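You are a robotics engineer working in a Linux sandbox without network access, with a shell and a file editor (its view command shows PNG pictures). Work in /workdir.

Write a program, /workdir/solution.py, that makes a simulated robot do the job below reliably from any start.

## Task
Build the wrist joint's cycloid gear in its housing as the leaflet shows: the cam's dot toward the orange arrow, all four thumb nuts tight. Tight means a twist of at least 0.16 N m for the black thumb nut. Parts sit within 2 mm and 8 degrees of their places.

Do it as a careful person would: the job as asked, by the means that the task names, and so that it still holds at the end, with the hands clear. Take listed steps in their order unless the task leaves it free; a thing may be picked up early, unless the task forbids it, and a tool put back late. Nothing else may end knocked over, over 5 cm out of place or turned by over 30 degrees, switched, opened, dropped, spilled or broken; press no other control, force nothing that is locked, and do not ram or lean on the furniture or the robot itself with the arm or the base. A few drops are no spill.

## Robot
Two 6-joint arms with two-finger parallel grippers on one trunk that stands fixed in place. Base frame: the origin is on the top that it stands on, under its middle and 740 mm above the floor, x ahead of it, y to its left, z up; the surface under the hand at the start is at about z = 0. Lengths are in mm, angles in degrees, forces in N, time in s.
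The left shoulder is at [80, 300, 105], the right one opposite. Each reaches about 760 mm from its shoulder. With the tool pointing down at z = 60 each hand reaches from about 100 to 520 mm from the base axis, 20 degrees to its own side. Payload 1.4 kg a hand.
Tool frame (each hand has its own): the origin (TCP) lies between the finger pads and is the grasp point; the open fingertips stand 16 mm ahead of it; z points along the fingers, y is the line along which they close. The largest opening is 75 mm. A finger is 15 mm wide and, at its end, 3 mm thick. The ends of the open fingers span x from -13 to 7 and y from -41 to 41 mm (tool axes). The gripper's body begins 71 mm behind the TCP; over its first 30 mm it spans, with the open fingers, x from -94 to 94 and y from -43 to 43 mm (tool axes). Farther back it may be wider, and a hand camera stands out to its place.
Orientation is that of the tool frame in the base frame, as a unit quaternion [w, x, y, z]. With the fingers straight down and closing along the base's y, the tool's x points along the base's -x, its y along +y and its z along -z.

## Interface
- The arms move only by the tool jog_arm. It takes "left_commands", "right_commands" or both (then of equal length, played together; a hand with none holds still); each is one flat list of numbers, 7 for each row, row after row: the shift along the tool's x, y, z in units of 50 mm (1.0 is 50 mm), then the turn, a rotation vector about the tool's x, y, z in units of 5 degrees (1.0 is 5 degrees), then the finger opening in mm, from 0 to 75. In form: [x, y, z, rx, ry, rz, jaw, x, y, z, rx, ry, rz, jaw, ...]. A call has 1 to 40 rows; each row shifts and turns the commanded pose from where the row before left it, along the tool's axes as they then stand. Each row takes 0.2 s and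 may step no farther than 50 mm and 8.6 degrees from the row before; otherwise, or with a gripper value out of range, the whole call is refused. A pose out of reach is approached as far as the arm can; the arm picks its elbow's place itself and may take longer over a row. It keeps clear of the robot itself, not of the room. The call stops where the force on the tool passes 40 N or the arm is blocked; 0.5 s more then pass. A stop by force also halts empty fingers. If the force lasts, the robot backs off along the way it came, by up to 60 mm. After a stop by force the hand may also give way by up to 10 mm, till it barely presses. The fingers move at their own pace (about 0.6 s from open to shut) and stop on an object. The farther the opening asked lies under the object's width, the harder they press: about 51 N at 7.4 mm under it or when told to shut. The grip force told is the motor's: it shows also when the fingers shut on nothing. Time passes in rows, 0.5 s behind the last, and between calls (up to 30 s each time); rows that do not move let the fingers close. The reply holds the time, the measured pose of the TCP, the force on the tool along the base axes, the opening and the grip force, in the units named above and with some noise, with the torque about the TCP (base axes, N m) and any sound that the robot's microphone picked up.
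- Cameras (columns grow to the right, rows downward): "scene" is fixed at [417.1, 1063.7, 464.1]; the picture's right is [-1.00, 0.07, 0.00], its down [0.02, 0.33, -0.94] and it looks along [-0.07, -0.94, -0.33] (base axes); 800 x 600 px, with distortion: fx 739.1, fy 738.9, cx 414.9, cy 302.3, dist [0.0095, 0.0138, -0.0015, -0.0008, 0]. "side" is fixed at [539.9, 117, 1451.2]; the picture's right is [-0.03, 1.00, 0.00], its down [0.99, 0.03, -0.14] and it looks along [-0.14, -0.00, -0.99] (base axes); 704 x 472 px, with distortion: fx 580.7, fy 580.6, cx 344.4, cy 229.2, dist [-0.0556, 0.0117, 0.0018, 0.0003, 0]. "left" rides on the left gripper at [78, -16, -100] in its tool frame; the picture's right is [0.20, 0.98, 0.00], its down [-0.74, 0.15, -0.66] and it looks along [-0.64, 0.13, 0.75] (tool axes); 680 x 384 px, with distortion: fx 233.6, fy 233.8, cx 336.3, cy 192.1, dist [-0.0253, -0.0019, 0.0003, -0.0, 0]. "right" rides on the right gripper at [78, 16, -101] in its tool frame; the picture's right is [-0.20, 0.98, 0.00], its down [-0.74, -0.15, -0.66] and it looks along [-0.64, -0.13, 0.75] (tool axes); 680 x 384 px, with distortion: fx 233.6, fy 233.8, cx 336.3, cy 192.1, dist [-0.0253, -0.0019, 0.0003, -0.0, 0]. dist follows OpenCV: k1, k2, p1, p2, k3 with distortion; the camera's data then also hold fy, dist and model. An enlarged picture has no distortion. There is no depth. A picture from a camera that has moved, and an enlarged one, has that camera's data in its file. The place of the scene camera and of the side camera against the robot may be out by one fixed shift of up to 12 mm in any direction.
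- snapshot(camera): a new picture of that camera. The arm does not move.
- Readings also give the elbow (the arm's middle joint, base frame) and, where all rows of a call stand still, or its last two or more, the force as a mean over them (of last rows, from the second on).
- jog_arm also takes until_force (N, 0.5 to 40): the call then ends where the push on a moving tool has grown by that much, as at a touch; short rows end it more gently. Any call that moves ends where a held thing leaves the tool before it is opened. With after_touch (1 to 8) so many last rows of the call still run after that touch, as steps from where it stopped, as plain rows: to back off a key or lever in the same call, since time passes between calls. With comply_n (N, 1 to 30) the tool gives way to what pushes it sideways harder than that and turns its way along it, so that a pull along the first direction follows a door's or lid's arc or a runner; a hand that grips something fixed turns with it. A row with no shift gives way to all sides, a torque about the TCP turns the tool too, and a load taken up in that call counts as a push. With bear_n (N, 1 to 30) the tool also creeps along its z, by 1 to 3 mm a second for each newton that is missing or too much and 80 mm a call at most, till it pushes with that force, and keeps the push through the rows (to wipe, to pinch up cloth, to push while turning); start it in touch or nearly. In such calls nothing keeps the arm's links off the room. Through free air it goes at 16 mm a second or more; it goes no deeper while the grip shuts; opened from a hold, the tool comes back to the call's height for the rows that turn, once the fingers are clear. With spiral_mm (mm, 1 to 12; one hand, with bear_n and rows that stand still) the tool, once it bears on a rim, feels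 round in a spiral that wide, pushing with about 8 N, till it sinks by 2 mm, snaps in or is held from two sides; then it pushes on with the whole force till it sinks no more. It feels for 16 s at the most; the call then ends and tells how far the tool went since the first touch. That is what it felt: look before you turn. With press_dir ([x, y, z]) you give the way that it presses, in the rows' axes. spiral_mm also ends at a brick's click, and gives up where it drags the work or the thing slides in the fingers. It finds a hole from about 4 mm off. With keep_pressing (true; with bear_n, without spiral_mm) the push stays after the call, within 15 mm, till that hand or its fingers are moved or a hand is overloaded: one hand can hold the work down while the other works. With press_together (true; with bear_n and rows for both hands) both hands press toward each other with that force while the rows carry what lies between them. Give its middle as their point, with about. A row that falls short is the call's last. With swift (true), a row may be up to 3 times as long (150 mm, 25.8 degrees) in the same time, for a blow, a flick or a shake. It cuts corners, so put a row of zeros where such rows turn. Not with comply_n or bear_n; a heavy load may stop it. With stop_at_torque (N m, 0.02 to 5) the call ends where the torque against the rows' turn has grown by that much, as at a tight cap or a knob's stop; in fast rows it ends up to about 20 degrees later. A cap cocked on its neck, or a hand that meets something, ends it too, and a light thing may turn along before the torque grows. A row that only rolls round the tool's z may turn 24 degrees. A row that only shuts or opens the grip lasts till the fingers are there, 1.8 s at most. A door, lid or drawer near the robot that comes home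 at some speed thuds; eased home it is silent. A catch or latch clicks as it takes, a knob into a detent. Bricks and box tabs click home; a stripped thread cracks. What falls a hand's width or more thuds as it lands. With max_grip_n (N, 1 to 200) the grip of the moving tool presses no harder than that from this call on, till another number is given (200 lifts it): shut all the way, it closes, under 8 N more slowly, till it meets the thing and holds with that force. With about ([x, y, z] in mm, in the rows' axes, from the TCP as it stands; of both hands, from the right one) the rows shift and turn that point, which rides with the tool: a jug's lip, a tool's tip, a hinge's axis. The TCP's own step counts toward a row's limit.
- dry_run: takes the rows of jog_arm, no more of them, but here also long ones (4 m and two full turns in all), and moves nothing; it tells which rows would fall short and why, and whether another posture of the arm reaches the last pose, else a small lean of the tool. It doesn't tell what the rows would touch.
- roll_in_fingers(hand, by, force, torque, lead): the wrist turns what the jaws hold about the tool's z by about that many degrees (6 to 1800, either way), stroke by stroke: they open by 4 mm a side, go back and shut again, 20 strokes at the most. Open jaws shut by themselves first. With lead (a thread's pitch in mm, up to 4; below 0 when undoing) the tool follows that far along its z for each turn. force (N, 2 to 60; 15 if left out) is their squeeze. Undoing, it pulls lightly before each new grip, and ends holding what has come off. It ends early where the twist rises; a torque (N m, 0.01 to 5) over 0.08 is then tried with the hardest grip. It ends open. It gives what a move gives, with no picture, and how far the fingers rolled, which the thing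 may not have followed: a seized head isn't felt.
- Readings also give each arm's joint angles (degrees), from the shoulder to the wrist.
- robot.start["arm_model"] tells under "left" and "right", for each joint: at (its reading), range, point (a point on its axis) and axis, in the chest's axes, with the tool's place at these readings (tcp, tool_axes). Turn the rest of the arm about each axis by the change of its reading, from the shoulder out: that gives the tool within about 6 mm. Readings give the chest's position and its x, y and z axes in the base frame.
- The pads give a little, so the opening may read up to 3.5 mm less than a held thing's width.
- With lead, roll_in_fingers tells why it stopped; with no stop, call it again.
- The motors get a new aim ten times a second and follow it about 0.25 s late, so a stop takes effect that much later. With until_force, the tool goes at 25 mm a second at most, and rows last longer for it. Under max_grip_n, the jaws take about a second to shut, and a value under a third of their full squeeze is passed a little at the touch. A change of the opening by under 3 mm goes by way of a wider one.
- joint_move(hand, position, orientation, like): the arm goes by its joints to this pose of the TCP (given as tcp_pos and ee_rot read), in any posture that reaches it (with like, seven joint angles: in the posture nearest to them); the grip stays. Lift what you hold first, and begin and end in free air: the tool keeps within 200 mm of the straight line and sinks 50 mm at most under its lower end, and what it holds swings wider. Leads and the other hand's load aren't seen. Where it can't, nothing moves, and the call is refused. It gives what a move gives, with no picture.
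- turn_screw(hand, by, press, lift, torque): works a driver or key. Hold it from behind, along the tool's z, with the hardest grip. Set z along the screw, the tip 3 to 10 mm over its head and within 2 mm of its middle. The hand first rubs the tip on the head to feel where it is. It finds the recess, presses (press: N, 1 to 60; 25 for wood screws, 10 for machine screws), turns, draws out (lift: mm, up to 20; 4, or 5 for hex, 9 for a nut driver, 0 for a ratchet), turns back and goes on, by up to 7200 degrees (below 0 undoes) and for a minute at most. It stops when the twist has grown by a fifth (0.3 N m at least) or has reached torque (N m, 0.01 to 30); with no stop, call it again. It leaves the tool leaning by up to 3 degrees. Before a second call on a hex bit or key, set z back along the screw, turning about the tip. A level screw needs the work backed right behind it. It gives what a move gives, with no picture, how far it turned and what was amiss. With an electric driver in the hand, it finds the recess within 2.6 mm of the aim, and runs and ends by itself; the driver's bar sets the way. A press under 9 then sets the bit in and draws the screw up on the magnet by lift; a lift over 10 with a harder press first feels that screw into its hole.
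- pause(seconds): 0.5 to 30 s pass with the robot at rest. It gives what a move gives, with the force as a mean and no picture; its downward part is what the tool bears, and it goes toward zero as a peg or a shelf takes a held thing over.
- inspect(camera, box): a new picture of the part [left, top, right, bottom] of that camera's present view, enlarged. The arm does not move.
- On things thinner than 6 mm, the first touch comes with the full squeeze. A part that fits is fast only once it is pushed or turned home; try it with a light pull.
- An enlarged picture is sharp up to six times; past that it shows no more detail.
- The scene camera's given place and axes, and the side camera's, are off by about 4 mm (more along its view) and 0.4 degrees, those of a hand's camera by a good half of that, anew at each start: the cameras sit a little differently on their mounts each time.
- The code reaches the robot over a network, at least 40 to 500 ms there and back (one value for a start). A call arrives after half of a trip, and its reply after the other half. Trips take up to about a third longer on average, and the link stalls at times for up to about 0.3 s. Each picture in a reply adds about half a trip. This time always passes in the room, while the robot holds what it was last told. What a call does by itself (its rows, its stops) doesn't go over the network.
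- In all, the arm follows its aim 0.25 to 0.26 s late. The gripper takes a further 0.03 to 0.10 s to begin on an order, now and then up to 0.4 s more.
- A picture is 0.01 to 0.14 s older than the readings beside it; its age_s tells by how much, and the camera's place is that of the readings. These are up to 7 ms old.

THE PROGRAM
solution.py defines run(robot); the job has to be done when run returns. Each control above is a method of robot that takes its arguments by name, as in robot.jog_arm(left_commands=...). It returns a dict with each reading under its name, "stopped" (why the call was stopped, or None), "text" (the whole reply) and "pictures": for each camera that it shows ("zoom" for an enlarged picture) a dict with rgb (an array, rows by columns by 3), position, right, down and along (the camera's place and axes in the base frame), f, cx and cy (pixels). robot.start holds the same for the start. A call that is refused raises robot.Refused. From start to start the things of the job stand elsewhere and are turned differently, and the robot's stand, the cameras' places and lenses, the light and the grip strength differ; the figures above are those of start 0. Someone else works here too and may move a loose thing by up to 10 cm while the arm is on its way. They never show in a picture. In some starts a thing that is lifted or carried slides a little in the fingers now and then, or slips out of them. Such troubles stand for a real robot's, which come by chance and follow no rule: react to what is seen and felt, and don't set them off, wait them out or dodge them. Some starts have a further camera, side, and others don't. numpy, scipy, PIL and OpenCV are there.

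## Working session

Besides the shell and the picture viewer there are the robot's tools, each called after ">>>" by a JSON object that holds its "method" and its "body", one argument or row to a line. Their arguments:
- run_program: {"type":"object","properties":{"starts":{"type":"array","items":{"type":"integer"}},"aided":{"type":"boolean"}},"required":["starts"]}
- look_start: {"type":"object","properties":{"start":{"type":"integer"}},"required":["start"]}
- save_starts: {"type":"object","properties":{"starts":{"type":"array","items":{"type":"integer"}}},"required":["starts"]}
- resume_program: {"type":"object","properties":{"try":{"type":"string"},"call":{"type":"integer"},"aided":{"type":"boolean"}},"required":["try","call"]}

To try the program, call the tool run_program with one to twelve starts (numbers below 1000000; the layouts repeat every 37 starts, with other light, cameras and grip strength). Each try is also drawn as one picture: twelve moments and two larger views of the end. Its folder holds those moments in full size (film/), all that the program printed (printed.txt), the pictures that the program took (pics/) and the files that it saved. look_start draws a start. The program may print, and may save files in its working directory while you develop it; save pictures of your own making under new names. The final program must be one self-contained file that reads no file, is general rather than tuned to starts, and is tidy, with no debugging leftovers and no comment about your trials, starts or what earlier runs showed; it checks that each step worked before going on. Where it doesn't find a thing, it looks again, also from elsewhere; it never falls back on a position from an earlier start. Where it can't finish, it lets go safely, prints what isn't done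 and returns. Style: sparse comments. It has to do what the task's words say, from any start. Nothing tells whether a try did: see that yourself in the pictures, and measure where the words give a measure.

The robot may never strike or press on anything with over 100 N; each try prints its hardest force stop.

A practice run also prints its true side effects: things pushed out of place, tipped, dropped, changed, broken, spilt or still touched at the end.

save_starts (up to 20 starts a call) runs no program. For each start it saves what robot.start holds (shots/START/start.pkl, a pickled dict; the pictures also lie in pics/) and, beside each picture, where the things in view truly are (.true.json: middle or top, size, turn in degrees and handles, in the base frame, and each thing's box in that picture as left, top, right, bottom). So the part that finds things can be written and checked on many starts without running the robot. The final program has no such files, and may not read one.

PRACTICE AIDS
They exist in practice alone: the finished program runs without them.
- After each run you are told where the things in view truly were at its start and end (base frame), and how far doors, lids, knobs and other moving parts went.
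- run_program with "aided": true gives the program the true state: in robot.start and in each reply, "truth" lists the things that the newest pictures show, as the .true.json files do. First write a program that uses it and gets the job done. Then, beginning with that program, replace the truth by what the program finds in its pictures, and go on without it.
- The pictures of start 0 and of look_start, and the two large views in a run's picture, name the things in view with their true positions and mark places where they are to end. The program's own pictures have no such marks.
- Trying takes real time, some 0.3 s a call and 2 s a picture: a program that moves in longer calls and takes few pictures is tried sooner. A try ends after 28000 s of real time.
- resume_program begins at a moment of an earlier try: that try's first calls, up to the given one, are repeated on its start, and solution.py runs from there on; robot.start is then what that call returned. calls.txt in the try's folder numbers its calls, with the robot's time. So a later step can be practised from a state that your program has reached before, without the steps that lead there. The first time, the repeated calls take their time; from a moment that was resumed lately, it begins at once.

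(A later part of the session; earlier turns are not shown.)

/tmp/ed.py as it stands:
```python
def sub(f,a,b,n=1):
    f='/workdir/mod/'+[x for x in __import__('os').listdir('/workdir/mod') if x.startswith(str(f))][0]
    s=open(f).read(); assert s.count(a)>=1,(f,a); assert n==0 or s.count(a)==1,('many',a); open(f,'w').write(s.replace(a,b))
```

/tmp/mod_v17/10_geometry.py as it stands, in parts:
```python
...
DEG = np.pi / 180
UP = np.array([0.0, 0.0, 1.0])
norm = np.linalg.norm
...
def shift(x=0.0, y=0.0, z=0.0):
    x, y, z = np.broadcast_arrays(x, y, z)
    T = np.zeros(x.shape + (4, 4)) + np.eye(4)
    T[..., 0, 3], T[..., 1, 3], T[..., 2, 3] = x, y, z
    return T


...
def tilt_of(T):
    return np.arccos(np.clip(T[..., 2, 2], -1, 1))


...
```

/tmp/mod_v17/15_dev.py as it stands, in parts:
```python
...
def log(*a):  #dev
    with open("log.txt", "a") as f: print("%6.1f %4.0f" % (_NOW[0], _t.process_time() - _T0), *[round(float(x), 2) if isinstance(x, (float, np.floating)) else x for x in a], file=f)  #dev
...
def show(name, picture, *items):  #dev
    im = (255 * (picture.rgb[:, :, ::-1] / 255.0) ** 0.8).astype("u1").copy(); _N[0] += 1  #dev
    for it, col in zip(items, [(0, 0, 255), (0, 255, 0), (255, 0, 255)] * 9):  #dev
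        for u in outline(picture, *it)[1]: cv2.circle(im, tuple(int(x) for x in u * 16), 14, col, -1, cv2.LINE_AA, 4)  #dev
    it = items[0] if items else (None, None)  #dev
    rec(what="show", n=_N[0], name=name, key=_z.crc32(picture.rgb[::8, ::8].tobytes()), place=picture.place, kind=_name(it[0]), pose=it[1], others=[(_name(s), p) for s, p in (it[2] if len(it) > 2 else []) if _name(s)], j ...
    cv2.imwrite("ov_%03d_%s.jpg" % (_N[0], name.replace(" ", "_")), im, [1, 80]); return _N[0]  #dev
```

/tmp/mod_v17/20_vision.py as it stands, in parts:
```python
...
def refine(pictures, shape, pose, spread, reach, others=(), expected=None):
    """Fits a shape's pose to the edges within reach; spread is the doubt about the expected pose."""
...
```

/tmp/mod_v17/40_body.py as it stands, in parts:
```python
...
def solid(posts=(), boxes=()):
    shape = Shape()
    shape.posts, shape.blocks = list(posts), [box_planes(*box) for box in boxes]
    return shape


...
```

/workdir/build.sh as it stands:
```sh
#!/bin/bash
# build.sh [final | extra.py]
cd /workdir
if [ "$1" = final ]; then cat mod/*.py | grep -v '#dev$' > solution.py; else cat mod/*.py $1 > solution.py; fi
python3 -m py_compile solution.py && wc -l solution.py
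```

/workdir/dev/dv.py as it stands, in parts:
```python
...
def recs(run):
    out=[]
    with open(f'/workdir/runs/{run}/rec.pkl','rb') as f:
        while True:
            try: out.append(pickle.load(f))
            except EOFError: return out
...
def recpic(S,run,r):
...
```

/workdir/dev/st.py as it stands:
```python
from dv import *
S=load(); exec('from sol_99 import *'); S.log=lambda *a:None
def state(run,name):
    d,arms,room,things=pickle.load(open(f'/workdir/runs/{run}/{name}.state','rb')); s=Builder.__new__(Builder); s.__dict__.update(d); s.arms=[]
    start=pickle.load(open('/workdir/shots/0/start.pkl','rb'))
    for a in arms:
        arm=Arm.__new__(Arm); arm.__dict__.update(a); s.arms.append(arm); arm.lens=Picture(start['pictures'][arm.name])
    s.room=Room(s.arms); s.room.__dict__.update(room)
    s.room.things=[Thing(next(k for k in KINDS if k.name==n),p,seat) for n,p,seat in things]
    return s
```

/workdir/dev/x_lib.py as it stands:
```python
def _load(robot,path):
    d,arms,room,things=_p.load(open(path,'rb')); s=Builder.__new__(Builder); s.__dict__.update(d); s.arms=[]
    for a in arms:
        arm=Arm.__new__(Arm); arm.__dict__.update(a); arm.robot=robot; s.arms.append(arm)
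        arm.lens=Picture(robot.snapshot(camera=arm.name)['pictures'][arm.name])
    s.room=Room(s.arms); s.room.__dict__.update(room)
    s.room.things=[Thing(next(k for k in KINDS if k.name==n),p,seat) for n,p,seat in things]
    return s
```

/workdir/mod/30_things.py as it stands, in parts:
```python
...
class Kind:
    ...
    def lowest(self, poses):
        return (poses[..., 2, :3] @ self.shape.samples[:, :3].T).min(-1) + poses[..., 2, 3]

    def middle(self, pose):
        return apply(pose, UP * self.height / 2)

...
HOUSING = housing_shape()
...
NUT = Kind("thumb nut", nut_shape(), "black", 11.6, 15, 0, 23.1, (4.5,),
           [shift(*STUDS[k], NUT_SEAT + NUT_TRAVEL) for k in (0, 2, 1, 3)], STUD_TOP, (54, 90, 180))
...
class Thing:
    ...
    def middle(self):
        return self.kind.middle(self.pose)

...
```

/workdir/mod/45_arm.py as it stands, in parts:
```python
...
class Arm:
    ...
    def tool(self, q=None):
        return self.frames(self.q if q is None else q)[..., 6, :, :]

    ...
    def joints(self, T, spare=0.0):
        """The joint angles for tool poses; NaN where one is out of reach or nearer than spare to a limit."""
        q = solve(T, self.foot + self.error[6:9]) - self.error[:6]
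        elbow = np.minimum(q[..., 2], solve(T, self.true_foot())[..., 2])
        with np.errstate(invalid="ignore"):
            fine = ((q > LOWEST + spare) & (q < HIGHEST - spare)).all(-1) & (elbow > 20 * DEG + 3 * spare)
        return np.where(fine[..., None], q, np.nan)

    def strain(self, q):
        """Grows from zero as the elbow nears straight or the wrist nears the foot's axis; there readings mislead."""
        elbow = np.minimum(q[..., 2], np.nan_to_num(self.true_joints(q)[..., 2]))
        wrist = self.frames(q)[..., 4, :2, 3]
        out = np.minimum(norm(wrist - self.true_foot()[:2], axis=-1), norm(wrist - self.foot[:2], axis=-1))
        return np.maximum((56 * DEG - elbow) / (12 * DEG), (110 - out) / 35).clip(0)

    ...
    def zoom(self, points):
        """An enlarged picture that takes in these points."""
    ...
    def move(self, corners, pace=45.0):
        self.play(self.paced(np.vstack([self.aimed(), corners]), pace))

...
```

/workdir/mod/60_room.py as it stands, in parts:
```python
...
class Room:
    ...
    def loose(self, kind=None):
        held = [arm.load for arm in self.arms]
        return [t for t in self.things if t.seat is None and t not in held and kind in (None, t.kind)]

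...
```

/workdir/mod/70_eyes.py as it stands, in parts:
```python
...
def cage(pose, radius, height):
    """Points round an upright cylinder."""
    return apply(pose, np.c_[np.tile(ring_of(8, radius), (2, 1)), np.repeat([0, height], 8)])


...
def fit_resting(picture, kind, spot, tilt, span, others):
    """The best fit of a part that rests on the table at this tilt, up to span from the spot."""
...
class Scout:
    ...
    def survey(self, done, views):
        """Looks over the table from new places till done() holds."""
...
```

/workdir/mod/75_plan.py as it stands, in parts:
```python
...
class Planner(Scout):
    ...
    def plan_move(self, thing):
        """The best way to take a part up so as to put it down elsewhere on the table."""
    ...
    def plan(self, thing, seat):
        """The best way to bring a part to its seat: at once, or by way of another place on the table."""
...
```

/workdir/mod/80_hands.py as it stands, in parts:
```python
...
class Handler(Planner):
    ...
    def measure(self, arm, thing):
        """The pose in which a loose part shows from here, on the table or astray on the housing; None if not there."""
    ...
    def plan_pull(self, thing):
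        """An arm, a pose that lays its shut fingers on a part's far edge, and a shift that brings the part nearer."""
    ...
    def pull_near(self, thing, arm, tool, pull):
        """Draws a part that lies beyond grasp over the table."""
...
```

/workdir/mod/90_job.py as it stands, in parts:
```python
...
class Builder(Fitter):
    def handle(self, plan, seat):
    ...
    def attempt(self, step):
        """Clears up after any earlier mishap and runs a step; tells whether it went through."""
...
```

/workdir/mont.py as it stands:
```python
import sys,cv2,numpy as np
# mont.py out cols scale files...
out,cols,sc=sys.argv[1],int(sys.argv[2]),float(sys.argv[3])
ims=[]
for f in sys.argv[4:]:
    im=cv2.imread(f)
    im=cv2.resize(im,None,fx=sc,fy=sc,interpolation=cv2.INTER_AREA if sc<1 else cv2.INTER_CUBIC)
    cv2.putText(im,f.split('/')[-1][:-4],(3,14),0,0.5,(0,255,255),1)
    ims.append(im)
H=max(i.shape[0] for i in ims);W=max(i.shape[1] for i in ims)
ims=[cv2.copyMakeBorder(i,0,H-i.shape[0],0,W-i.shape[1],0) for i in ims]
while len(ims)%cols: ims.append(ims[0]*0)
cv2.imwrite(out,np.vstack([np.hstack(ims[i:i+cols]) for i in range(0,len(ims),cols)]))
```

>>> {"method": "run_program", "body": {
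  "starts": [34,18,32,21,5,17,25]
}}

```text
start 34: the program ran to its end; ended at 244 s after 133 calls; force stops 0; side effects: none; picture: runs/019_start34/film.png
truly, at the start (base frame, mm): eccentric cam middle [419.0, 305.0, 9.0], turned 168.0 degrees; bronze roller middle [439.0, 134.0, 8.0], turned -86.0 degrees; bronze roller middle [458.0, 168.0, 8.0], turned -78.0 degrees; bronze roller middle [292.0, 267.0, 8.0], turned 134.0 degrees; bronze roller middle [301.0, 146.0, 8.0], turned 29.0 degrees; bronze roller middle [247.0, 210.0, 8.0], turned 76.0 degrees; bronze roller middle [591.0, 270.0, 8.0], turned 138.0 degrees; bronze roller middle [413.0, 178.0, 8.0], turned -89.0 degrees; bronze roller middle [478.0, 39.0, 8.0], turned -67.0 degrees; cycloid disc middle [728.0, 70.0, 12.0], turned 48.0 degrees; output flange middle [251.0, 84.0, 20.0], turned 46.0 degrees; ball bearing middle [8.0, -111.0, 5.0], turned 78.0 degrees; gear cover middle [299.0, -86.0, 11.0], turned -133.0 degrees; black thumb nut middle [171.0, -170.0, 8.0], turned 11.0 degrees; black thumb nut middle [136.0, 93.0, 8.0], turned 175.0 degrees; black thumb nut middle [154.0, -32.0, 8.0], turned -46.0 degrees
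truly, at the end (base frame, mm): eccentric cam middle [419.0, 305.0, 9.0], turned 168.0 degrees; bronze roller middle [439.0, 134.0, 8.0], turned -86.0 degrees; bronze roller middle [458.0, 168.0, 8.0], turned -78.0 degrees; bronze roller middle [292.0, 267.0, 8.0], turned 134.0 degrees; bronze roller middle [301.0, 146.0, 8.0], turned 29.0 degrees; bronze roller middle [247.0, 210.0, 8.0], turned 76.0 degrees; bronze roller middle [591.0, 270.0, 8.0], turned 138.0 degrees; bronze roller middle [413.0, 178.0, 8.0], turned -89.0 degrees; bronze roller middle [425.0, 236.0, 8.0], turned -68.0 degrees; cycloid disc middle [681.0, 100.0, 12.0], turned 47.0 degrees; output flange middle [251.0, 84.0, 20.0], turned 46.0 degrees; ball bearing middle [8.0, -111.0, 5.0], turned 78.0 degrees; gear cover middle [299.0, -86.0, 11.0], turned -133.0 degrees; black thumb nut middle [171.0, -170.0, 8.0], turned 11.0 degrees; black thumb nut middle [136.0, 93.0, 8.0], turned 175.0 degrees; black thumb nut middle [154.0, -32.0, 8.0], turned -46.0 degrees
['roll 495 94 c0', 'disc 707 276 cinf']

start 18: the program ran to its end; ended at 238 s after 135 calls; force stops 0; side effects: none; picture: runs/019_start18/film.png
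truly, at the start (base frame, mm): eccentric cam middle [288.0, -176.0, 9.0], turned -165.0 degrees; bronze roller middle [506.0, -46.0, 8.0], turned -115.0 degrees; bronze roller middle [171.0, 59.0, 8.0], turned 145.0 degrees; bronze roller middle [325.0, -191.0, 8.0], turned -130.0 degrees; bronze roller middle [297.0, 283.0, 8.0], turned 161.0 degrees; bronze roller middle [79.0, 136.0, 8.0], turned -154.0 degrees; bronze roller middle [140.0, 90.0, 8.0], turned 40.0 degrees; bronze roller middle [318.0, 12.0, 8.0], turned -67.0 degrees; bronze roller middle [293.0, 100.0, 8.0], turned 88.0 degrees; cycloid disc middle [240.0, -96.0, 12.0], turned 15.0 degrees; output flange middle [678.0, -270.0, 20.0], turned 168.0 degrees; ball bearing middle [337.0, -301.0, 5.0], turned -158.0 degrees; gear cover middle [507.0, -193.0, 11.0], turned 53.0 degrees; black thumb nut middle [773.0, -135.0, 8.0], turned 138.0 degrees; black thumb nut middle [485.0, -371.0, 8.0], turned -73.0 degrees; black thumb nut middle [642.0, -420.0, 8.0], turned 68.0 degrees
truly, at the end (base frame, mm): eccentric cam middle [288.0, -176.0, 9.0], turned -165.0 degrees; bronze roller middle [506.0, -46.0, 8.0], turned -115.0 degrees; bronze roller middle [171.0, 59.0, 8.0], turned 145.0 degrees; bronze roller middle [325.0, -191.0, 8.0], turned -130.0 degrees; bronze roller middle [297.0, 283.0, 8.0], turned 161.0 degrees; bronze roller middle [79.0, 136.0, 8.0], turned -154.0 degrees; bronze roller middle [140.0, 90.0, 8.0], turned 40.0 degrees; bronze roller middle [318.0, 12.0, 8.0], turned -67.0 degrees; bronze roller middle [293.0, 100.0, 8.0], turned 88.0 degrees; cycloid disc middle [240.0, -96.0, 12.0], turned 15.0 degrees; output flange middle [678.0, -270.0, 20.0], turned 168.0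 degrees; ball bearing middle [337.0, -301.0, 5.0], turned -158.0 degrees; gear cover middle [507.0, -193.0, 11.0], turned 53.0 degrees; black thumb nut middle [715.0, -184.0, 11.0], turned 133.0 degrees; black thumb nut middle [485.0, -371.0, 8.0], turned -73.0 degrees; black thumb nut middle [642.0, -420.0, 8.0], turned 68.0 degrees
['thum 731 332 cinf', 'thum 713 339 cinf']

start 32: the program ran to its end; ended at 223 s after 131 calls; force stops 0; side effects: none; picture: runs/019_start32/film.png
truly, at the start (base frame, mm): eccentric cam middle [159.0, 98.0, 9.0], turned -150.0 degrees; bronze roller middle [96.0, 64.0, 8.0], turned -39.0 degrees; bronze roller middle [228.0, 207.0, 8.0], turned -172.0 degrees; bronze roller middle [282.0, 160.0, 8.0], turned -20.0 degrees; bronze roller middle [279.0, 17.0, 8.0], turned 117.0 degrees; bronze roller middle [310.0, 138.0, 8.0], turned 142.0 degrees; bronze roller middle [317.0, 102.0, 8.0], turned 137.0 degrees; bronze roller middle [278.0, -73.0, 8.0], turned -104.0 degrees; bronze roller middle [48.0, 146.0, 8.0], turned 11.0 degrees; cycloid disc middle [189.0, -97.0, 12.0], turned 89.0 degrees; output flange middle [285.0, -162.0, 20.0], turned -21.0 degrees; ball bearing middle [403.0, 38.0, 5.0], turned -118.0 degrees; gear cover middle [531.0, -170.0, 11.0], turned 103.0 degrees; black thumb nut middle [708.0, -351.0, 8.0], turned -66.0 degrees; black thumb nut middle [472.0, -18.0, 8.0], turned -10.0 degrees; black thumb nut middle [607.0, -303.0, 8.0], turned 172.0 degrees
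truly, at the end (base frame, mm): eccentric cam middle [159.0, 98.0, 9.0], turned -150.0 degrees; bronze roller middle [96.0, 64.0, 8.0], turned -39.0 degrees; bronze roller middle [228.0, 207.0, 8.0], turned -172.0 degrees; bronze roller middle [282.0, 160.0, 8.0], turned -20.0 degrees; bronze roller middle [279.0, 17.0, 8.0], turned 117.0 degrees; bronze roller middle [310.0, 138.0, 8.0], turned 142.0 degrees; bronze roller middle [317.0, 102.0, 8.0], turned 137.0 degrees; bronze roller middle [278.0, -73.0, 8.0], turned -104.0 degrees; bronze roller middle [48.0, 146.0, 8.0], turned 11.0 degrees; cycloid disc middle [189.0, -97.0, 12.0], turned 89.0 degrees; output flange middle [285.0, -162.0, 20.0], turned -21.0 degrees; ball bearing middle [423.0, -296.0, 5.0], turned -158.0 degrees; gear cover middle [531.0, -170.0, 11.0], turned 103.0 degrees; black thumb nut middle [708.0, -351.0, 8.0], turned -66.0 degrees; black thumb nut middle [472.0, -18.0, 8.0], turned -10.0 degrees; black thumb nut middle [607.0, -303.0, 8.0], turned 172.0 degrees
['roll 314 75 c1', 'bear 437 93 c1', 'thum 740 345 cinf']

start 21: the program ran to its end; ended at 200 s after 118 calls; force stops 0; side effects: none; picture: runs/019_start21/film.png
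truly, at the start (base frame, mm): eccentric cam middle [261.0, 206.0, 9.0], turned -118.0 degrees; bronze roller middle [347.0, 5.0, 8.0], turned 57.0 degrees; bronze roller middle [273.0, 74.0, 8.0], turned 91.0 degrees; bronze roller middle [321.0, -37.0, 8.0], turned -69.0 degrees; bronze roller middle [265.0, -174.0, 8.0], turned 123.0 degrees; bronze roller middle [93.0, -29.0, 8.0], turned 72.0 degrees; bronze roller middle [498.0, -128.0, 8.0], turned 153.0 degrees; bronze roller middle [159.0, -3.0, 8.0], turned -102.0 degrees; bronze roller middle [309.0, 107.0, 8.0], turned -124.0 degrees; cycloid disc middle [238.0, -91.0, 12.0], turned 120.0 degrees; output flange middle [518.0, -547.0, 20.0], turned -132.0 degrees; ball bearing middle [458.0, -226.0, 5.0], turned -135.0 degrees; gear cover middle [541.0, -286.0, 11.0], turned -43.0 degrees; black thumb nut middle [770.0, -265.0, 8.0], turned 80.0 degrees; black thumb nut middle [577.0, -448.0, 8.0], turned 158.0 degrees; black thumb nut middle [451.0, -440.0, 8.0], turned -151.0 degrees
truly, at the end (base frame, mm): eccentric cam middle [261.0, 206.0, 9.0], turned -118.0 degrees; bronze roller middle [347.0, 5.0, 8.0], turned 57.0 degrees; bronze roller middle [273.0, 74.0, 8.0], turned 91.0 degrees; bronze roller middle [321.0, -37.0, 8.0], turned -69.0 degrees; bronze roller middle [265.0, -174.0, 8.0], turned 123.0 degrees; bronze roller middle [93.0, -29.0, 8.0], turned 72.0 degrees; bronze roller middle [406.0, -325.0, 8.0], turned 123.0 degrees; bronze roller middle [159.0, -3.0, 8.0], turned -102.0 degrees; bronze roller middle [309.0, 107.0, 8.0], turned -124.0 degrees; cycloid disc middle [238.0, -91.0, 12.0], turned 120.0 degrees; output flange middle [518.0, -547.0, 20.0], turned -132.0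 degrees; ball bearing middle [458.0, -226.0, 5.0], turned -135.0 degrees; gear cover middle [541.0, -286.0, 11.0], turned -43.0 degrees; black thumb nut middle [289.0, -260.0, 8.0], turned 151.0 degrees; black thumb nut middle [698.0, -287.0, 8.0], turned 81.0 degrees; black thumb nut middle [577.0, -448.0, 8.0], turned 158.0 degrees
['roll 471 94 c0', 'thum 705 364 cinf']

start 5: the program ran to its end; ended at 216 s after 143 calls; force stops 0; side effects: none; picture: runs/019_start5/film.png
truly, at the start (base frame, mm): eccentric cam middle [272.0, 3.0, 9.0], turned -170.0 degrees; bronze roller middle [350.0, 254.0, 8.0], turned -145.0 degrees; bronze roller middle [404.0, 246.0, 8.0], turned -23.0 degrees; bronze roller middle [261.0, 48.0, 8.0], turned 79.0 degrees; bronze roller middle [410.0, 351.0, 8.0], turned 5.0 degrees; bronze roller middle [440.0, 141.0, 8.0], turned 126.0 degrees; bronze roller middle [201.0, 430.0, 8.0], turned -152.0 degrees; bronze roller middle [463.0, 186.0, 8.0], turned -23.0 degrees; bronze roller middle [228.0, 244.0, 8.0], turned -156.0 degrees; cycloid disc middle [158.0, 137.0, 12.0], turned 116.0 degrees; output flange middle [235.0, 358.0, 20.0], turned -117.0 degrees; ball bearing middle [379.0, -24.0, 5.0], turned -111.0 degrees; gear cover middle [411.0, -176.0, 11.0], turned 2.0 degrees; black thumb nut middle [264.0, 122.0, 8.0], turned 35.0 degrees; black thumb nut middle [449.0, -1.0, 8.0], turned -61.0 degrees; black thumb nut middle [289.0, -65.0, 8.0], turned 105.0 degrees
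truly, at the end (base frame, mm): eccentric cam middle [272.0, 3.0, 9.0], turned -170.0 degrees; bronze roller middle [350.0, 254.0, 8.0], turned -145.0 degrees; bronze roller middle [404.0, 246.0, 8.0], turned -23.0 degrees; bronze roller middle [261.0, 48.0, 8.0], turned 79.0 degrees; bronze roller middle [410.0, 351.0, 8.0], turned 5.0 degrees; bronze roller middle [367.0, 313.0, 8.0], turned 127.0 degrees; bronze roller middle [201.0, 430.0, 8.0], turned -152.0 degrees; bronze roller middle [455.0, 290.0, 8.0], turned -3.0 degrees; bronze roller middle [228.0, 244.0, 8.0], turned -156.0 degrees; cycloid disc middle [158.0, 137.0, 12.0], turned 116.0 degrees; output flange middle [235.0, 358.0, 20.0], turned -117.0 degrees; ball bearing middle [379.0, -24.0, 5.0], turned -111.0 degrees; gear cover middle [411.0, -176.0, 11.0], turned 2.0 degrees; black thumb nut middle [264.0, 122.0, 8.0], turned 35.0 degrees; black thumb nut middle [449.0, -1.0, 8.0], turned -61.0 degrees; black thumb nut middle [289.0, -65.0, 8.0], turned 105.0 degrees
['roll 418 95 c0', 'roll 413 73 c5']

start 17: the program ran to its end; ended at 195 s after 98 calls; force stops 0; side effects: none; picture: runs/019_start17/film.png
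truly, at the start (base frame, mm): eccentric cam middle [123.0, -34.0, 9.0], turned 144.0 degrees; bronze roller middle [328.0, 139.0, 8.0], turned 16.0 degrees; bronze roller middle [189.0, 103.0, 8.0], turned 48.0 degrees; bronze roller middle [248.0, 97.0, 8.0], turned 135.0 degrees; bronze roller middle [442.0, -88.0, 8.0], turned 86.0 degrees; bronze roller middle [251.0, 18.0, 8.0], turned 61.0 degrees; bronze roller middle [51.0, 121.0, 8.0], turned 30.0 degrees; bronze roller middle [209.0, -65.0, 8.0], turned -138.0 degrees; bronze roller middle [91.0, -127.0, 8.0], turned -31.0 degrees; cycloid disc middle [194.0, -188.0, 12.0], turned 34.0 degrees; output flange middle [483.0, -422.0, 20.0], turned -175.0 degrees; ball bearing middle [453.0, -505.0, 5.0], turned 17.0 degrees; gear cover middle [267.0, -319.0, 11.0], turned 164.0 degrees; black thumb nut middle [409.0, -364.0, 8.0], turned 124.0 degrees; black thumb nut middle [465.0, -193.0, 8.0], turned 114.0 degrees; black thumb nut middle [529.0, -190.0, 8.0], turned 69.0 degrees
truly, at the end (base frame, mm): eccentric cam middle [123.0, -34.0, 9.0], turned 144.0 degrees; bronze roller middle [328.0, 139.0, 8.0], turned 16.0 degrees; bronze roller middle [189.0, 103.0, 8.0], turned 48.0 degrees; bronze roller middle [248.0, 97.0, 8.0], turned 135.0 degrees; bronze roller middle [310.0, 14.0, 8.0], turned 97.0 degrees; bronze roller middle [251.0, 18.0, 8.0], turned 61.0 degrees; bronze roller middle [51.0, 121.0, 8.0], turned 30.0 degrees; bronze roller middle [209.0, -65.0, 8.0], turned -138.0 degrees; bronze roller middle [91.0, -127.0, 8.0], turned -31.0 degrees; cycloid disc middle [194.0, -188.0, 12.0], turned 34.0 degrees; output flange middle [483.0, -422.0, 20.0], turned -175.0 degrees; ball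 bearing middle [453.0, -505.0, 5.0], turned 17.0 degrees; gear cover middle [267.0, -319.0, 11.0], turned 164.0 degrees; black thumb nut middle [409.0, -364.0, 8.0], turned 124.0 degrees; black thumb nut middle [465.0, -193.0, 8.0], turned 114.0 degrees; black thumb nut middle [529.0, -190.0, 8.0], turned 69.0 degrees
['roll 437 82 c6']

start 25: the program ran to its end; ended at 233 s after 139 calls; force stops 0; side effects: none; picture: runs/019_start25/film.png
truly, at the start (base frame, mm): eccentric cam middle [533.0, 309.0, 9.0], turned -7.0 degrees; bronze roller middle [618.0, 311.0, 8.0], turned 117.0 degrees; bronze roller middle [353.0, 235.0, 8.0], turned 45.0 degrees; bronze roller middle [592.0, 255.0, 8.0], turned 77.0 degrees; bronze roller middle [381.0, 366.0, 8.0], turned -53.0 degrees; bronze roller middle [459.0, 149.0, 8.0], turned 126.0 degrees; bronze roller middle [571.0, 206.0, 8.0], turned 22.0 degrees; bronze roller middle [428.0, 65.0, 8.0], turned -100.0 degrees; bronze roller middle [672.0, 168.0, 8.0], turned 42.0 degrees; cycloid disc middle [253.0, 229.0, 12.0], turned 112.0 degrees; output flange middle [478.0, 245.0, 20.0], turned 179.0 degrees; ball bearing middle [157.0, 200.0, 5.0], turned 16.0 degrees; gear cover middle [249.0, -5.0, 11.0], turned -147.0 degrees; black thumb nut middle [265.0, -152.0, 8.0], turned -169.0 degrees; black thumb nut middle [85.0, -127.0, 8.0], turned -174.0 degrees; black thumb nut middle [111.0, 105.0, 8.0], turned 59.0 degrees
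truly, at the end (base frame, mm): eccentric cam middle [533.0, 309.0, 9.0], turned -7.0 degrees; bronze roller middle [618.0, 311.0, 8.0], turned 117.0 degrees; bronze roller middle [405.0, 294.0, 8.0], turned 6.0 degrees; bronze roller middle [592.0, 255.0, 8.0], turned 77.0 degrees; bronze roller middle [381.0, 366.0, 8.0], turned -53.0 degrees; bronze roller middle [452.0, 340.0, 8.0], turned 85.0 degrees; bronze roller middle [571.0, 206.0, 8.0], turned 22.0 degrees; bronze roller middle [145.0, -57.0, 8.0], turned -150.0 degrees; bronze roller middle [672.0, 168.0, 8.0], turned 42.0 degrees; cycloid disc middle [253.0, 229.0, 12.0], turned 112.0 degrees; output flange middle [478.0, 245.0, 20.0], turned 179.0 degrees; ball bearing middle [157.0, 200.0, 5.0], turned 16.0 degrees; gear cover middle [249.0, -5.0, 11.0], turned -147.0 degrees; black thumb nut middle [265.0, -152.0, 8.0], turned -169.0 degrees; black thumb nut middle [85.0, -127.0, 8.0], turned -174.0 degrees; black thumb nut middle [111.0, 105.0, 8.0], turned 59.0 degrees
['roll 302 84 c0', 'roll 429 89 c1', 'roll 438 92 c0']
```

```bash
cd /workdir; for s in 32 18; do echo == $s; sed -n '/HARD/,$p' runs/019_start$s/log.txt | grep -vE "steer|settle" | cut -c1-170; done; echo; sed -n '/HARD/,$p' runs/019_start5/log.txt | grep -E "sight|look|at |width|again|hold|put" | cut -c1-170
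```

```text
== 32
 139.3   82 HARD roller 314.24 74.74 0.63 10.0
 152.4   83   ident roller 0 0.63 60 [275.88 -75.58  -0.7 ] -0.0 112
 152.4   83   ident roller 90 0.54 59 [280.03 -69.     6.76] -114.54 113
 152.4   83 LOST roller [279.26 -75.04   0.  ]
 152.4   83 HARD bearing 436.59 92.95 0.57 10.0
 164.5   84   ident bearing 0 0.98 152 [406.1   37.89   2.37] 0.0 114
 164.5   84 sight bearing right  q [50.54 51.71 42.73 74.73  0.88  9.24] moved [ 0.    0.    0.   -0.58  3.21  2.37] lag [-0.11  0.06  0.32 -0.39  0.2  -0.15]
 169.2   85   ident bearing 0 0.91 99 [406.15  37.18   2.05] 0.0 115
 169.2   85   ident bearing 90 0.52 84 [398.91  31.66  19.93] 30.4 116
 169.2   85   again [ 0.05 -0.71 -0.32]
 172.0   85   ident bearing 0 0.87 87 [405.36  37.3    2.53] 0.0 117
 172.0   86   ident bearing 90 0.55 77 [400.39  33.17  16.93] 31.91 118
 172.0   86   again [-0.79  0.12  0.48]
 176.1   86   at [-0.27  0.33  1.1 ] lag [ 0.06 -0.09  0.41 -0.39  0.01  0.04]
 177.1   86   width 34.6 [-0.36  0.76  1.22]
 179.8   86   hold bearing 0.96 134 [-0.51  0.17 -0.11] [ 0.39 -0.25 -0.04] 119
 187.3   90   hold bearing 1.0 146 [-0.5   0.16 -0.18] [ 0.38 -0.28 -0.02] 120
 191.0   90   put bearing [ 423.35 -300.67    1.79] 0.3 off [-0.42  0.6  -1.71]
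 193.8   90 HARD thumb nut 740.03 344.72 inf 10.0
 199.5   91   ident thumb nut 0 0.84 99 [ 790.17 -145.21    1.05] 0.0 121
 199.5   92   ident thumb nut 54 0.65 77 [ 790.7  -137.76    3.85] -94.16 122
 199.5   92   ident thumb nut 90 0.56 85 [ 791.8  -138.76   11.02] -103.24 123
 199.5   92   ident thumb nut 180 0.48 122 [ 790.19 -141.17   19.23] 0.0 124
 199.5   92 sight thumb nut right  q [   6.77   73.78   34.71    6.43  -38.88 -107.41] moved [ 0.    0.   -0.    5.94  2.92  1.05] lag [ 0.17 -1.33  3.13 -1.81 -0.18 -0.0
 205.7   92   ident thumb nut 0 0.78 102 [ 790.83 -146.62    1.06] -0.0 125
 205.7   93   ident thumb nut 54 0.59 81 [ 792.54 -138.08    1.58] -98.7 126
 205.7   93   ident thumb nut 90 0.52 85 [ 786.1  -136.89    9.45] -60.22 127
 205.7   93   ident thumb nut 180 0.48 122 [ 790.82 -146.32   22.02] 0.0 128
 205.7   93   hook 110.0 [ 0.65 -1.41  0.02] [   7.07   79.43   28.86    6.43  -38.87 -107.74]
 210.4   93   ident thumb nut 0 0.74 102 [ 790.84 -148.68    1.27] -0.0 129
 210.4   94   ident thumb nut 54 0.51 79 [ 791.68 -141.18    6.4 ] -95.6 130
 210.4   94   ident thumb nut 90 0.45 128 [ 788.84 -159.01   10.14] 77.94 131
 210.4   94   ident thumb nut 180 0.44 122 [ 791.66 -142.97   16.13] 0.0 132
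 210.4   95   hook 110.0 [ 0.02 -2.07  0.21] [   6.79   79.61   30.67    4.45  -39.3  -107.7 ]
 216.7   95   press [ 0.67 -0.83 -1.19] [-1.9  0.   0.5] 133
 220.6   95   pulled [-41.17 -36.49  -7.57] [ 1.9 -0.1 -0.1] [-40.97 -36.69   0.  ] 134
 222.3   95 LOST thumb nut [ 750.25 -182.47    0.  ]
 222.3   95   ident cam 0 0.39 120 [ 768.74 -192.     -0.68] -130.44 135
 222.3   95   ident thumb nut 0 0.38 102 [ 775.58 -156.85    1.13] -0.0 136
 222.3   96   ident thumb nut 54 0.64 84 [ 781.   -153.85    6.63] -135.79 137
 222.3   97   ident cam 90 0.49 101 [ 777.62 -168.19   11.04] -71.97 138
 222.3   97   ident thumb nut 90 0.58 84 [ 774.18 -150.47   13.22] -87.66 139
 222.3   98   ident cam 180 0.4 109 [ 775.48 -157.09   17.9 ] 0.0 140
 222.3   98   ident thumb nut 180 0.33 123 [ 774.98 -157.48   14.46] 0.0 141
 222.3   98 blob black [ 775.66 -159.32    9.  ] None
== 18
 172.5   89 HARD thumb nut 730.59 332.03 inf 10.0
 185.2   91   ident cam 0 0.0 0 [0. 0. 0.] 0.0 123
 185.2   91   ident thumb nut 0 0.23 66 [702.63 -72.79  -0.14] -0.0 124
 185.2   91 blob black [713.03 -94.05   9.  ] None
 185.2   92   ident cam 0 0.35 105 [ 671.12 -147.93    0.16] 109.74 125
 185.2   92   ident thumb nut 0 0.51 43 [ 651.81 -125.32   -0.72] 0.0 126
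 185.2   92 blob black [ 671.3  -140.62    9.  ] None
 185.2   92   ident thumb nut 0 0.93 97 [ 774.79 -141.81    0.26] 0.0 127
 185.2   92   ident thumb nut 54 0.73 81 [ 772.18 -135.87    4.47] -78.39 128
 185.2   93   ident thumb nut 90 0.59 85 [ 778.09 -134.11    9.7 ] -103.93 129
 185.2   93   ident thumb nut 180 0.61 122 [ 774.82 -141.26   20.88] 0.0 130
 185.2   93 sight thumb nut right  q [   8.27   68.04   43.15    7.03  -36.18 -107.06] moved [ 0.    0.   -0.    1.88 -1.44  0.26] lag [ 0.04  1.04 -1.49  0.22 -0.06  0.0
 193.2   93   ident thumb nut 0 0.77 102 [ 774.53 -140.47    0.92] -0.0 131
 193.2   94   ident thumb nut 54 0.59 82 [ 776.43 -131.65    1.32] -100.47 132
 193.2   94   ident thumb nut 90 0.51 84 [ 776.7  -132.84   10.92] -103.43 133
 193.2   94   ident thumb nut 180 0.46 122 [ 775.44 -133.95   15.56] 0.0 134
 193.2   94   hook 113.0 [-0.26  1.35  0.66] [   8.05   71.02   43.82    3.68  -36.49 -107.  ]
 197.7   94   ident thumb nut 0 0.81 102 [ 773.8  -138.96    0.77] -0.0 135
 197.7   95   ident thumb nut 54 0.57 77 [ 773.54 -131.32    3.73] -88.59 136
 197.7   95   ident thumb nut 90 0.53 110 [ 773.25 -151.45   12.82] 87.17 137
 197.7   95   ident thumb nut 180 0.39 122 [ 774.59 -132.55   15.5 ] 0.0 138
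 197.7   95   hook 113.0 [-0.73  1.5  -0.15] [   8.29   71.63   44.57    1.67  -36.48 -106.92]
 203.5   95   press [ 0.71  0.13 -0.26] [1.  0.5 0.1] 139
 206.1   96   pulled [-14.03 -20.98   0.05] [2.  1.2 0.2] [-16.07 -25.34   0.  ] 140
 208.1   96   ident cam 0 0.0 0 [0. 0. 0.] 0.0 141
 208.1   96   ident thumb nut 0 0.39 36 [684.46 -93.57  -0.61] -0.0 142
 208.1   96 blob black [ 696.32 -116.93    9.  ] None
 208.1   96 HARD thumb nut 712.65 338.66 inf 10.0
 212.8   99   ident cam 0 0.0 0 [0. 0. 0.] 0.0 143
 212.8   99   ident thumb nut 0 0.34 41 [694.77 -77.56  -0.06] -0.0 144
 212.8   99 blob black [ 695.33 -107.52    9.  ] None
 212.8   99   ident thumb nut 0 0.91 97 [ 762.   -153.12    0.93] -0.0 145
 212.8  100   ident thumb nut 54 0.61 82 [ 759.02 -147.8     5.2 ] -79.35 146
 212.8  100   ident thumb nut 90 0.54 127 [ 759.14 -164.75   10.71] 75.44 147
 212.8  100   ident thumb nut 180 0.54 121 [ 762.77 -149.74   19.54] 0.0 148
 212.8  100 sight thumb nut right  q [   8.02   62.08   50.84   10.17  -30.12 -107.37] moved [ 0.    0.   -0.    2.63 10.15  0.93] lag [ 0.16  0.66 -1.69  0.85  0.45  0.0
 219.5  100   ident thumb nut 0 0.87 99 [ 761.87 -152.81    0.83] 0.0 149
 219.5  101   ident thumb nut 54 0.57 83 [ 759.22 -144.98    4.13] -75.68 150
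 219.5  101   ident thumb nut 90 0.55 128 [ 759.22 -164.25   10.09] 75.33 151
 219.5  101   ident thumb nut 180 0.57 120 [ 761.95 -152.35   21.6 ] 0.0 152
 219.5  101   hook 119.0 [-0.13  0.31 -0.1 ] [   9.23   65.     50.34    7.5   -28.61 -106.57]
 224.7  101   ident thumb nut 0 0.84 99 [ 761.94 -153.31    0.24] 0.0 153
 224.7  102   ident thumb nut 54 0.57 82 [ 759.4  -148.21    4.97] -80.38 154
 224.7  102   ident thumb nut 90 0.56 128 [ 761.74 -163.05    9.61] 89.73 155
 224.7  102   ident thumb nut 180 0.62 112 [ 761.97 -153.08   21.16] 0.0 156
 224.7  102   hook 119.0 [ 0.07 -0.5  -0.59] [   9.17   65.98   50.99    5.6   -28.97 -106.63]
 230.3  102   press [ 0.89  0.26 -0.45] [0.1 0.6 0.4] 157
 235.3  102   pulled [-65.52 -55.21 -12.78] [ 1.6 -0.4  0.2] [-64.09 -55.83   0.  ] 158
 237.2  103 LOST thumb nut [ 694.8  -208.55    0.  ]
 237.2  103   ident cam 0 0.53 120 [ 719.91 -186.99    0.13] 133.47 159
 237.2  103   ident thumb nut 0 0.51 101 [ 716.39 -191.61    0.98] 0.0 160
 237.2  103   ident thumb nut 54 0.72 81 [ 719.76 -184.86    5.38] -111.9 161
 237.2  104   ident cam 90 0.58 99 [ 716.45 -201.48   10.7 ] -177.87 162
 237.2  105   ident thumb nut 90 0.97 89 [ 724.   -184.6    11.22] -136.51 163
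 237.2  105 blob black [ 717.71 -189.95    9.  ] thumb nut

 155.9   65 sight roller left  q [-11.64  37.57  67.33  67.02   2.85   8.49] moved [ 0.    0.   -0.    0.43 -5.53 -2.29] lag [-0.14  0.32 -0.41  0.23 -0.    0.08]
 162.8   65   at [0.72 0.1  0.44] lag [-0.13  0.56 -0.49  0.25 -0.32  0.04]
 163.7   65   width 12.9 [0.77 0.17 0.59]
 166.5   66   hold roller 0.85 39 [-0.32 -0.18 -0.29] [ 0.07  0.07 -0.01] 84
 171.0   68   hold roller 0.93 59 [-0.12 -0.25 -0.4 ] [ 0.1   0.1  -0.03] 85
 175.0   68   put roller [457.14 294.62   0.07] 0.27 off [ 0.68 -0.15 -2.  ]
 182.9   72   look 0.86 456 [ 0.39 -0.15 -0.38  0.13 -1.64 -1.42] 95
 182.9   72 sight roller left blind q [-41.08  22.48  80.36  77.6  -25.63  90.33] moved [ 0.15  0.39  0.38  2.07 -2.65  0.04] lag [-0.09 -0.09  0.49 -0.25 -0.36  0.03]
 191.7   72   look 0.85 422 [-0.38 -0.09 -0.04 -1.76 -3.66 -2.18] 96
 197.2   72   at [ 0.16 -0.82 -0.07] lag [ 0.02  0.63 -0.89  0.58  0.05 -0.03]
 198.2   72   width 12.8 [ 0.29 -0.69  0.1 ]
 201.0   73   hold roller 0.96 46 [-0.8  -0.13 -0.67] [0.01 0.48 0.  ] 97
 209.2   77   hold roller 0.98 52 [-1.02 -0.09 -0.45] [ 0.01  0.11 -0.01] 100
 212.8   77   put roller [369.14 316.68   0.01] 0.11 off [ 0.65  0.06 -1.87]
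```

```bash
cd /workdir; python3 mont.py v/a.png 2 0.9 runs/019_start32/ov_112* runs/019_start32/ov_133* runs/019_start32/ov_134* runs/019_start32/ov_137* runs/019_start18/ov_157* runs/019_start18/ov_158*
```

```text
(no output)
```

View /workdir/v/a.png

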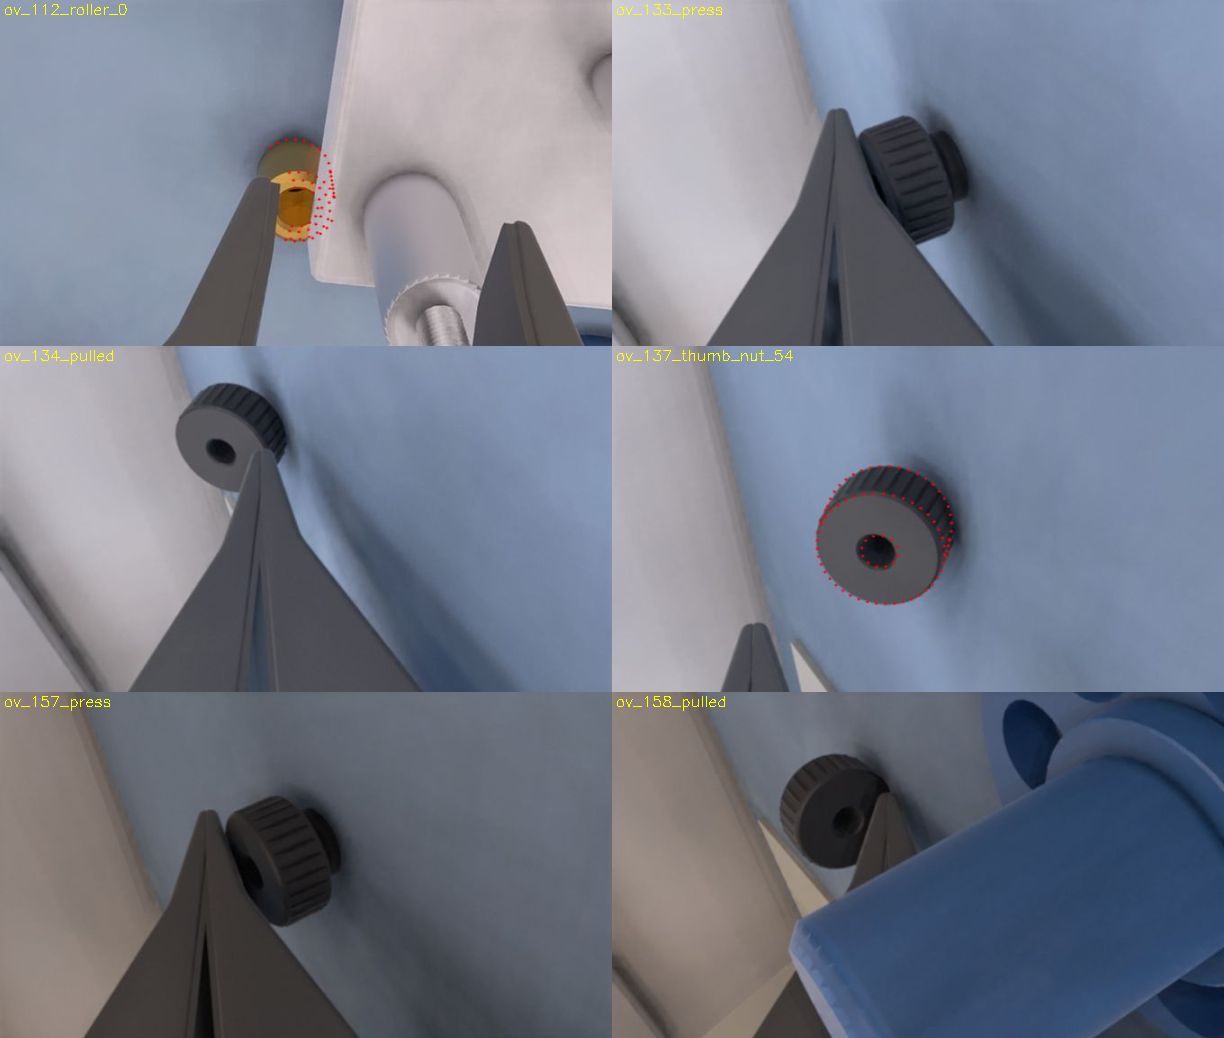

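```bash
cd /workdir; python3 - <<'E'
import sys; sys.path.insert(0,'/tmp')
from ed import sub
sub(70,'def fit_resting(picture, kind, spot, tilt, span, others):','def fit_resting(picture, kind, spot, tilt, span, others, sway):')
sub(70,'block_diag(0.006 ** 2 * np.eye(3)','block_diag(sway ** 2 * np.eye(3)')
sub(70,'fit = fit_resting(picture, kind, spot, tilt * DEG, span, others)','fit = fit_resting(picture, kind, spot, tilt * DEG, span, others, 0.006 + 0.03 * arm.strain(arm.q))')
E
cd dev; cat > /tmp/q.py <<'E'
import sys; sys.path.insert(0,'/workdir/dev')
from st import *
for run,ns in (('019_start32',(121,125,129,137)),('019_start18',(131,135,149,163))):
  for r in recs(run):
    if r.get('n') in ns:
        p=recpic(S,run,r); tilt=int(r['name'].split('_')[-1])*DEG; o=[]
        for sway in (0.006,0.03,0.07,0.15):
            f=fit_resting(p,NUT,NUT.middle(r['pose']),tilt,12,[],sway); o.append('%.2f %s'%(f.quality,NUT.middle(f.pose).round(1)))
        g=refine([p],NUT.shape,f.pose,[.2,.2,.2,5,5,5],1.5)
        print(r['n'],r['name'],*o,'free',round(g.quality,2),tilt_of(g.pose)/DEG)
E
python3 /tmp/q.py
```

```text
121 thumb nut_0 0.85 [ 790.2 -145.2    8.5] 0.84 [ 790.3 -145.     8.5] 0.85 [ 790.3 -145.     8.4] 0.83 [ 790.3 -145.     8.4] free 0.83 1.1829028939452473
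125 thumb nut_0 0.80 [ 790.8 -146.5    8.5] 0.81 [ 790.9 -146.7    8.6] 0.80 [ 790.9 -146.6    8.6] 0.80 [ 790.9 -146.6    8.6] free 0.8 1.206389814094126
129 thumb nut_0 0.74 [ 790.8 -148.7    8.8] 0.79 [ 790.9 -148.6    8.7] 0.81 [ 790.9 -148.6    8.7] 0.82 [ 790.9 -148.6    8.7] free 0.82 1.2837460013998678
137 thumb nut_54 0.65 [ 776.7 -157.5   10.8] 0.91 [ 776.4 -158.2   10.8] 0.96 [ 776.3 -158.7   10.8] 0.92 [ 776.2 -158.8   10.7] free 0.96 46.28360451806379
131 thumb nut_0 0.78 [ 774.5 -140.4    8.4] 0.77 [ 774.9 -137.1    7.3] 0.80 [ 774.6 -140.3    8.4] 0.78 [ 774.6 -140.3    8.4] free 0.78 1.176246355687806
135 thumb nut_0 0.82 [ 773.8 -139.1    8.3] 0.76 [ 774.2 -135.4    7.3] 0.77 [ 773.8 -138.7    8.2] 0.79 [ 774.2 -135.3    7.3] free 0.78 1.253300578418383
149 thumb nut_0 0.86 [ 761.9 -152.9    8.4] 0.81 [ 761.9 -152.7    8.3] 0.83 [ 761.9 -152.7    8.3] 0.83 [ 761.9 -152.7    8.3] free 0.83 1.0539524774447706
163 thumb nut_90 0.97 [ 718.6 -189.7   11.2] 0.96 [ 718.6 -189.7   11.2] 0.96 [ 718.6 -189.8   11.2] 0.96 [ 718.6 -189.7   11.2] free 0.93 90.06704197163778
```

```bash
cd /workdir; python3 - <<'E'
import sys; sys.path.insert(0,'/tmp')
from ed import sub
sub(70,'def fit_resting(picture, kind, spot, tilt, span, others, sway):','def fit_resting(picture, kind, spot, tilt, span, others):')
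sub(70,'''        doubt = block_diag(sway ** 2 * np.eye(3) + 0.02 * (vertical + np.outer(UP, UP)), 64 * np.eye(3) - 60 * vertical)''',
'''        turns = (0.06 if lying else 0.006) ** 2 * np.eye(3) + 0.02 * (vertical + np.outer(UP, UP))
        doubt = block_diag(turns, 64 * np.eye(3) - 60 * vertical)''')
sub(70,'''        turns = (0.06 if lying''','''        sway = (0.06 if lying''')
sub(70,'block_diag(turns, 64','block_diag(sway, 64')
sub(70,', span, others, 0.006 + 0.03 * arm.strain(arm.q))',', span, others)')
E
cd dev; cat > /tmp/q.py <<'E'
import sys; sys.path.insert(0,'/workdir/dev')
from st import *
for run in ('017_start21',):
  for r in recs(run)[-40:]:
    if r.get('what')=='show' and 'nut' in r['name'] or r.get('name')=='pulled':
        p=recpic(S,run,r)
        if r['pose'] is None: continue
        f=fit_resting(p,NUT,NUT.middle(r['pose']),50*DEG,12,[])
        g=refine([p],NUT.shape,f.pose,[.2,.2,.2,5,5,5],1.5)
        print(r['n'],r['name'],round(f.quality,2),'free',round(g.quality,2),tilt_of(g.pose)/DEG,NUT.lowest(g.pose))
E
python3 /tmp/q.py; grep -n "time\|139\." ../runs/019_start32/calls.txt | head -5;  head -c 600 ../runs/019_start32/calls.txt
```

```text
88 thumb nut_180 0.68 free 0.63 47.266509568564516 -1.8666863133623428
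90 thumb nut_0 0.64 free 0.65 53.66150928267784 1.5860230279879506
92 thumb nut_90 0.65 free 0.61 53.4495435229717 -2.1243070160629256
94 thumb nut_180 0.67 free 0.64 53.66928632708927 -2.133281787745434
99 thumb nut_0 0.43 free 0.37 50.70086657543008 -2.662221593417031
100 thumb nut_0 0.67 free 0.65 48.25939988570482 -1.6078015329508673
101 thumb nut_0 0.66 free 0.67 51.81687433143501 -2.50188594524138
102 thumb nut_90 0.69 free 0.59 44.554820080563225 -3.2720718242877664
103 thumb nut_180 0.73 free 0.62 51.595442760684705 -2.920902609466769
104 thumb nut_0 0.66 free 0.66 50.275139663568545 -0.04770774298709668
105 thumb nut_90 0.66 free 0.61 49.314110017304074 0.78814880765007
106 thumb nut_180 0.66 free 0.66 62.23661126753793 -3.6827559128079366
110 thumb nut_0 0.89 free 0.92 45.14111000401507 -2.000424663277619
112 thumb nut_90 0.96 free 0.98 47.62778654242343 -1.7288868240035322
114 thumb nut_180 0.89 free 0.9 45.18897326151213 -2.0004559379690656
74:74 139.3 s jog_arm
75:75 139.4 s snapshot
76:76 139.6 s inspect
1 2.6 s jog_arm
2 5.4 s jog_arm
3 7.4 s jog_arm
4 7.4 s snapshot
5 9.4 s jog_arm
6 11.2 s jog_arm
7 11.2 s snapshot
8 12.3 s inspect
9 20.1 s jog_arm
10 20.2 s inspect
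11 20.5 s inspect
12 25.1 s snapshot
13 29.7 s jog_arm
14 29.8 s inspect
15 34.1 s snapshot
16 37.3 s jog_arm
17 37.4 s inspect
18 38.9 s snapshot
19 40.9 s jog_arm
20 40.9 s inspect
21 42.5 s snapshot
22 44.7 s jog_arm
23 44.8 s inspect
24 45.7 s snapshot
25 50.3 s jog_arm
26 52.3 s jog_arm
27 52.4 s inspect
28 52.7 s inspect
29 56.7 s snapshot
30 61.1 s jog_arm
31 61.2 s inspect
32 66.3 s snapshot
33 68.4 s jog_arm
34 68.5 s i
```

```bash
cd /workdir; python3 - <<'E'
import sys; sys.path.insert(0,'/tmp')
from ed import sub
sub(30,'(54, 90, 180)','(46, 90, 180)')
sub(80,'''        path = arm.joints(np.array([shift(*pull * part - 6 * UP) @ tool for part in np.linspace(0, 1, 8)]))
''','''        parts = np.linspace(0, 1, 1 + round(norm(pull) / (0.75 * thing.kind.radius)))
        path = arm.joints(np.array([shift(*pull * part - 6 * UP) @ tool for part in parts]))
''')
sub(80,'''        arm.move(path[1:], 5)
        log("  pulled", (arm.tool() - tool)[:3, 3], arm.force, pull, show("pulled", arm.zoom(cage(shift(*pull) @ pose, 30, 20))))  #dev
        thing.pose = shift(*(arm.tool() - tool)[:2, 3]) @ thing.pose
''','''        start = shift(z=-thing.kind.lowest(pose)) @ pose
        for q in path[1:]:
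            arm.move([q], 5)
            thing.pose = shift(*(arm.tool() - tool)[:2, 3]) @ start
            seen = self.measure(arm, thing)
            log("  pulled", (arm.tool() - tool)[:3, 3], arm.force, None if seen is None else ((seen - thing.pose)[:3, 3], tilt_of(seen) / DEG))  #dev
            if seen is not None and norm((thing.kind.middle(seen) - thing.middle())[:2]) > 6:
                thing.pose = shift(z=-thing.kind.lowest(seen)) @ seen
                break
''')
sub(40,'''HOUSING_BULK =''','''PLATE_MARGIN = solid(boxes=[([-67, -67, -13], [67, 67, -1])])
HOUSING_BULK =''')
sub(60,'''        return found + [(HOUSING, self.housing)] * (self.housing is not None and but is not HOUSING)''',
'''        if self.housing is not None and but is not HOUSING:
            found += [(HOUSING, self.housing), (PLATE_MARGIN, self.housing)]
        return found''')
E
cat dev/x_lib.py > dev/x_pull.py; cat >> dev/x_pull.py <<'E'
def run(robot):
    b=_load(robot,'/workdir/runs/019_start32/survey.state'); room=b.room
    far = lambda t: min(norm(a.foot - t.middle()) for a in b.arms)
    for _ in range(9):
        L=[t for t in room.loose(NUT) if far(t)>660 and not t.moves]
        if not L: break
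        t=L[0]; plan=b.plan_move(t); log("HARD",far(t),plan.cost,tilt_of(t.pose)/DEG); print(round(far(t)),round(plan.cost),round(tilt_of(t.pose)/DEG),end='; ')
        if np.isfinite(plan.cost): b.attempt(lambda: b.handle(plan, None))
        else:
            pull=b.plan_pull(t)
            if not pull: break
            log("PULL",tilt_of(pull[1])/DEG,pull[2]); b.attempt(lambda: b.pull_near(t,*pull))
E
./build.sh dev/x_pull.py
```

```text
2356 solution.py
```

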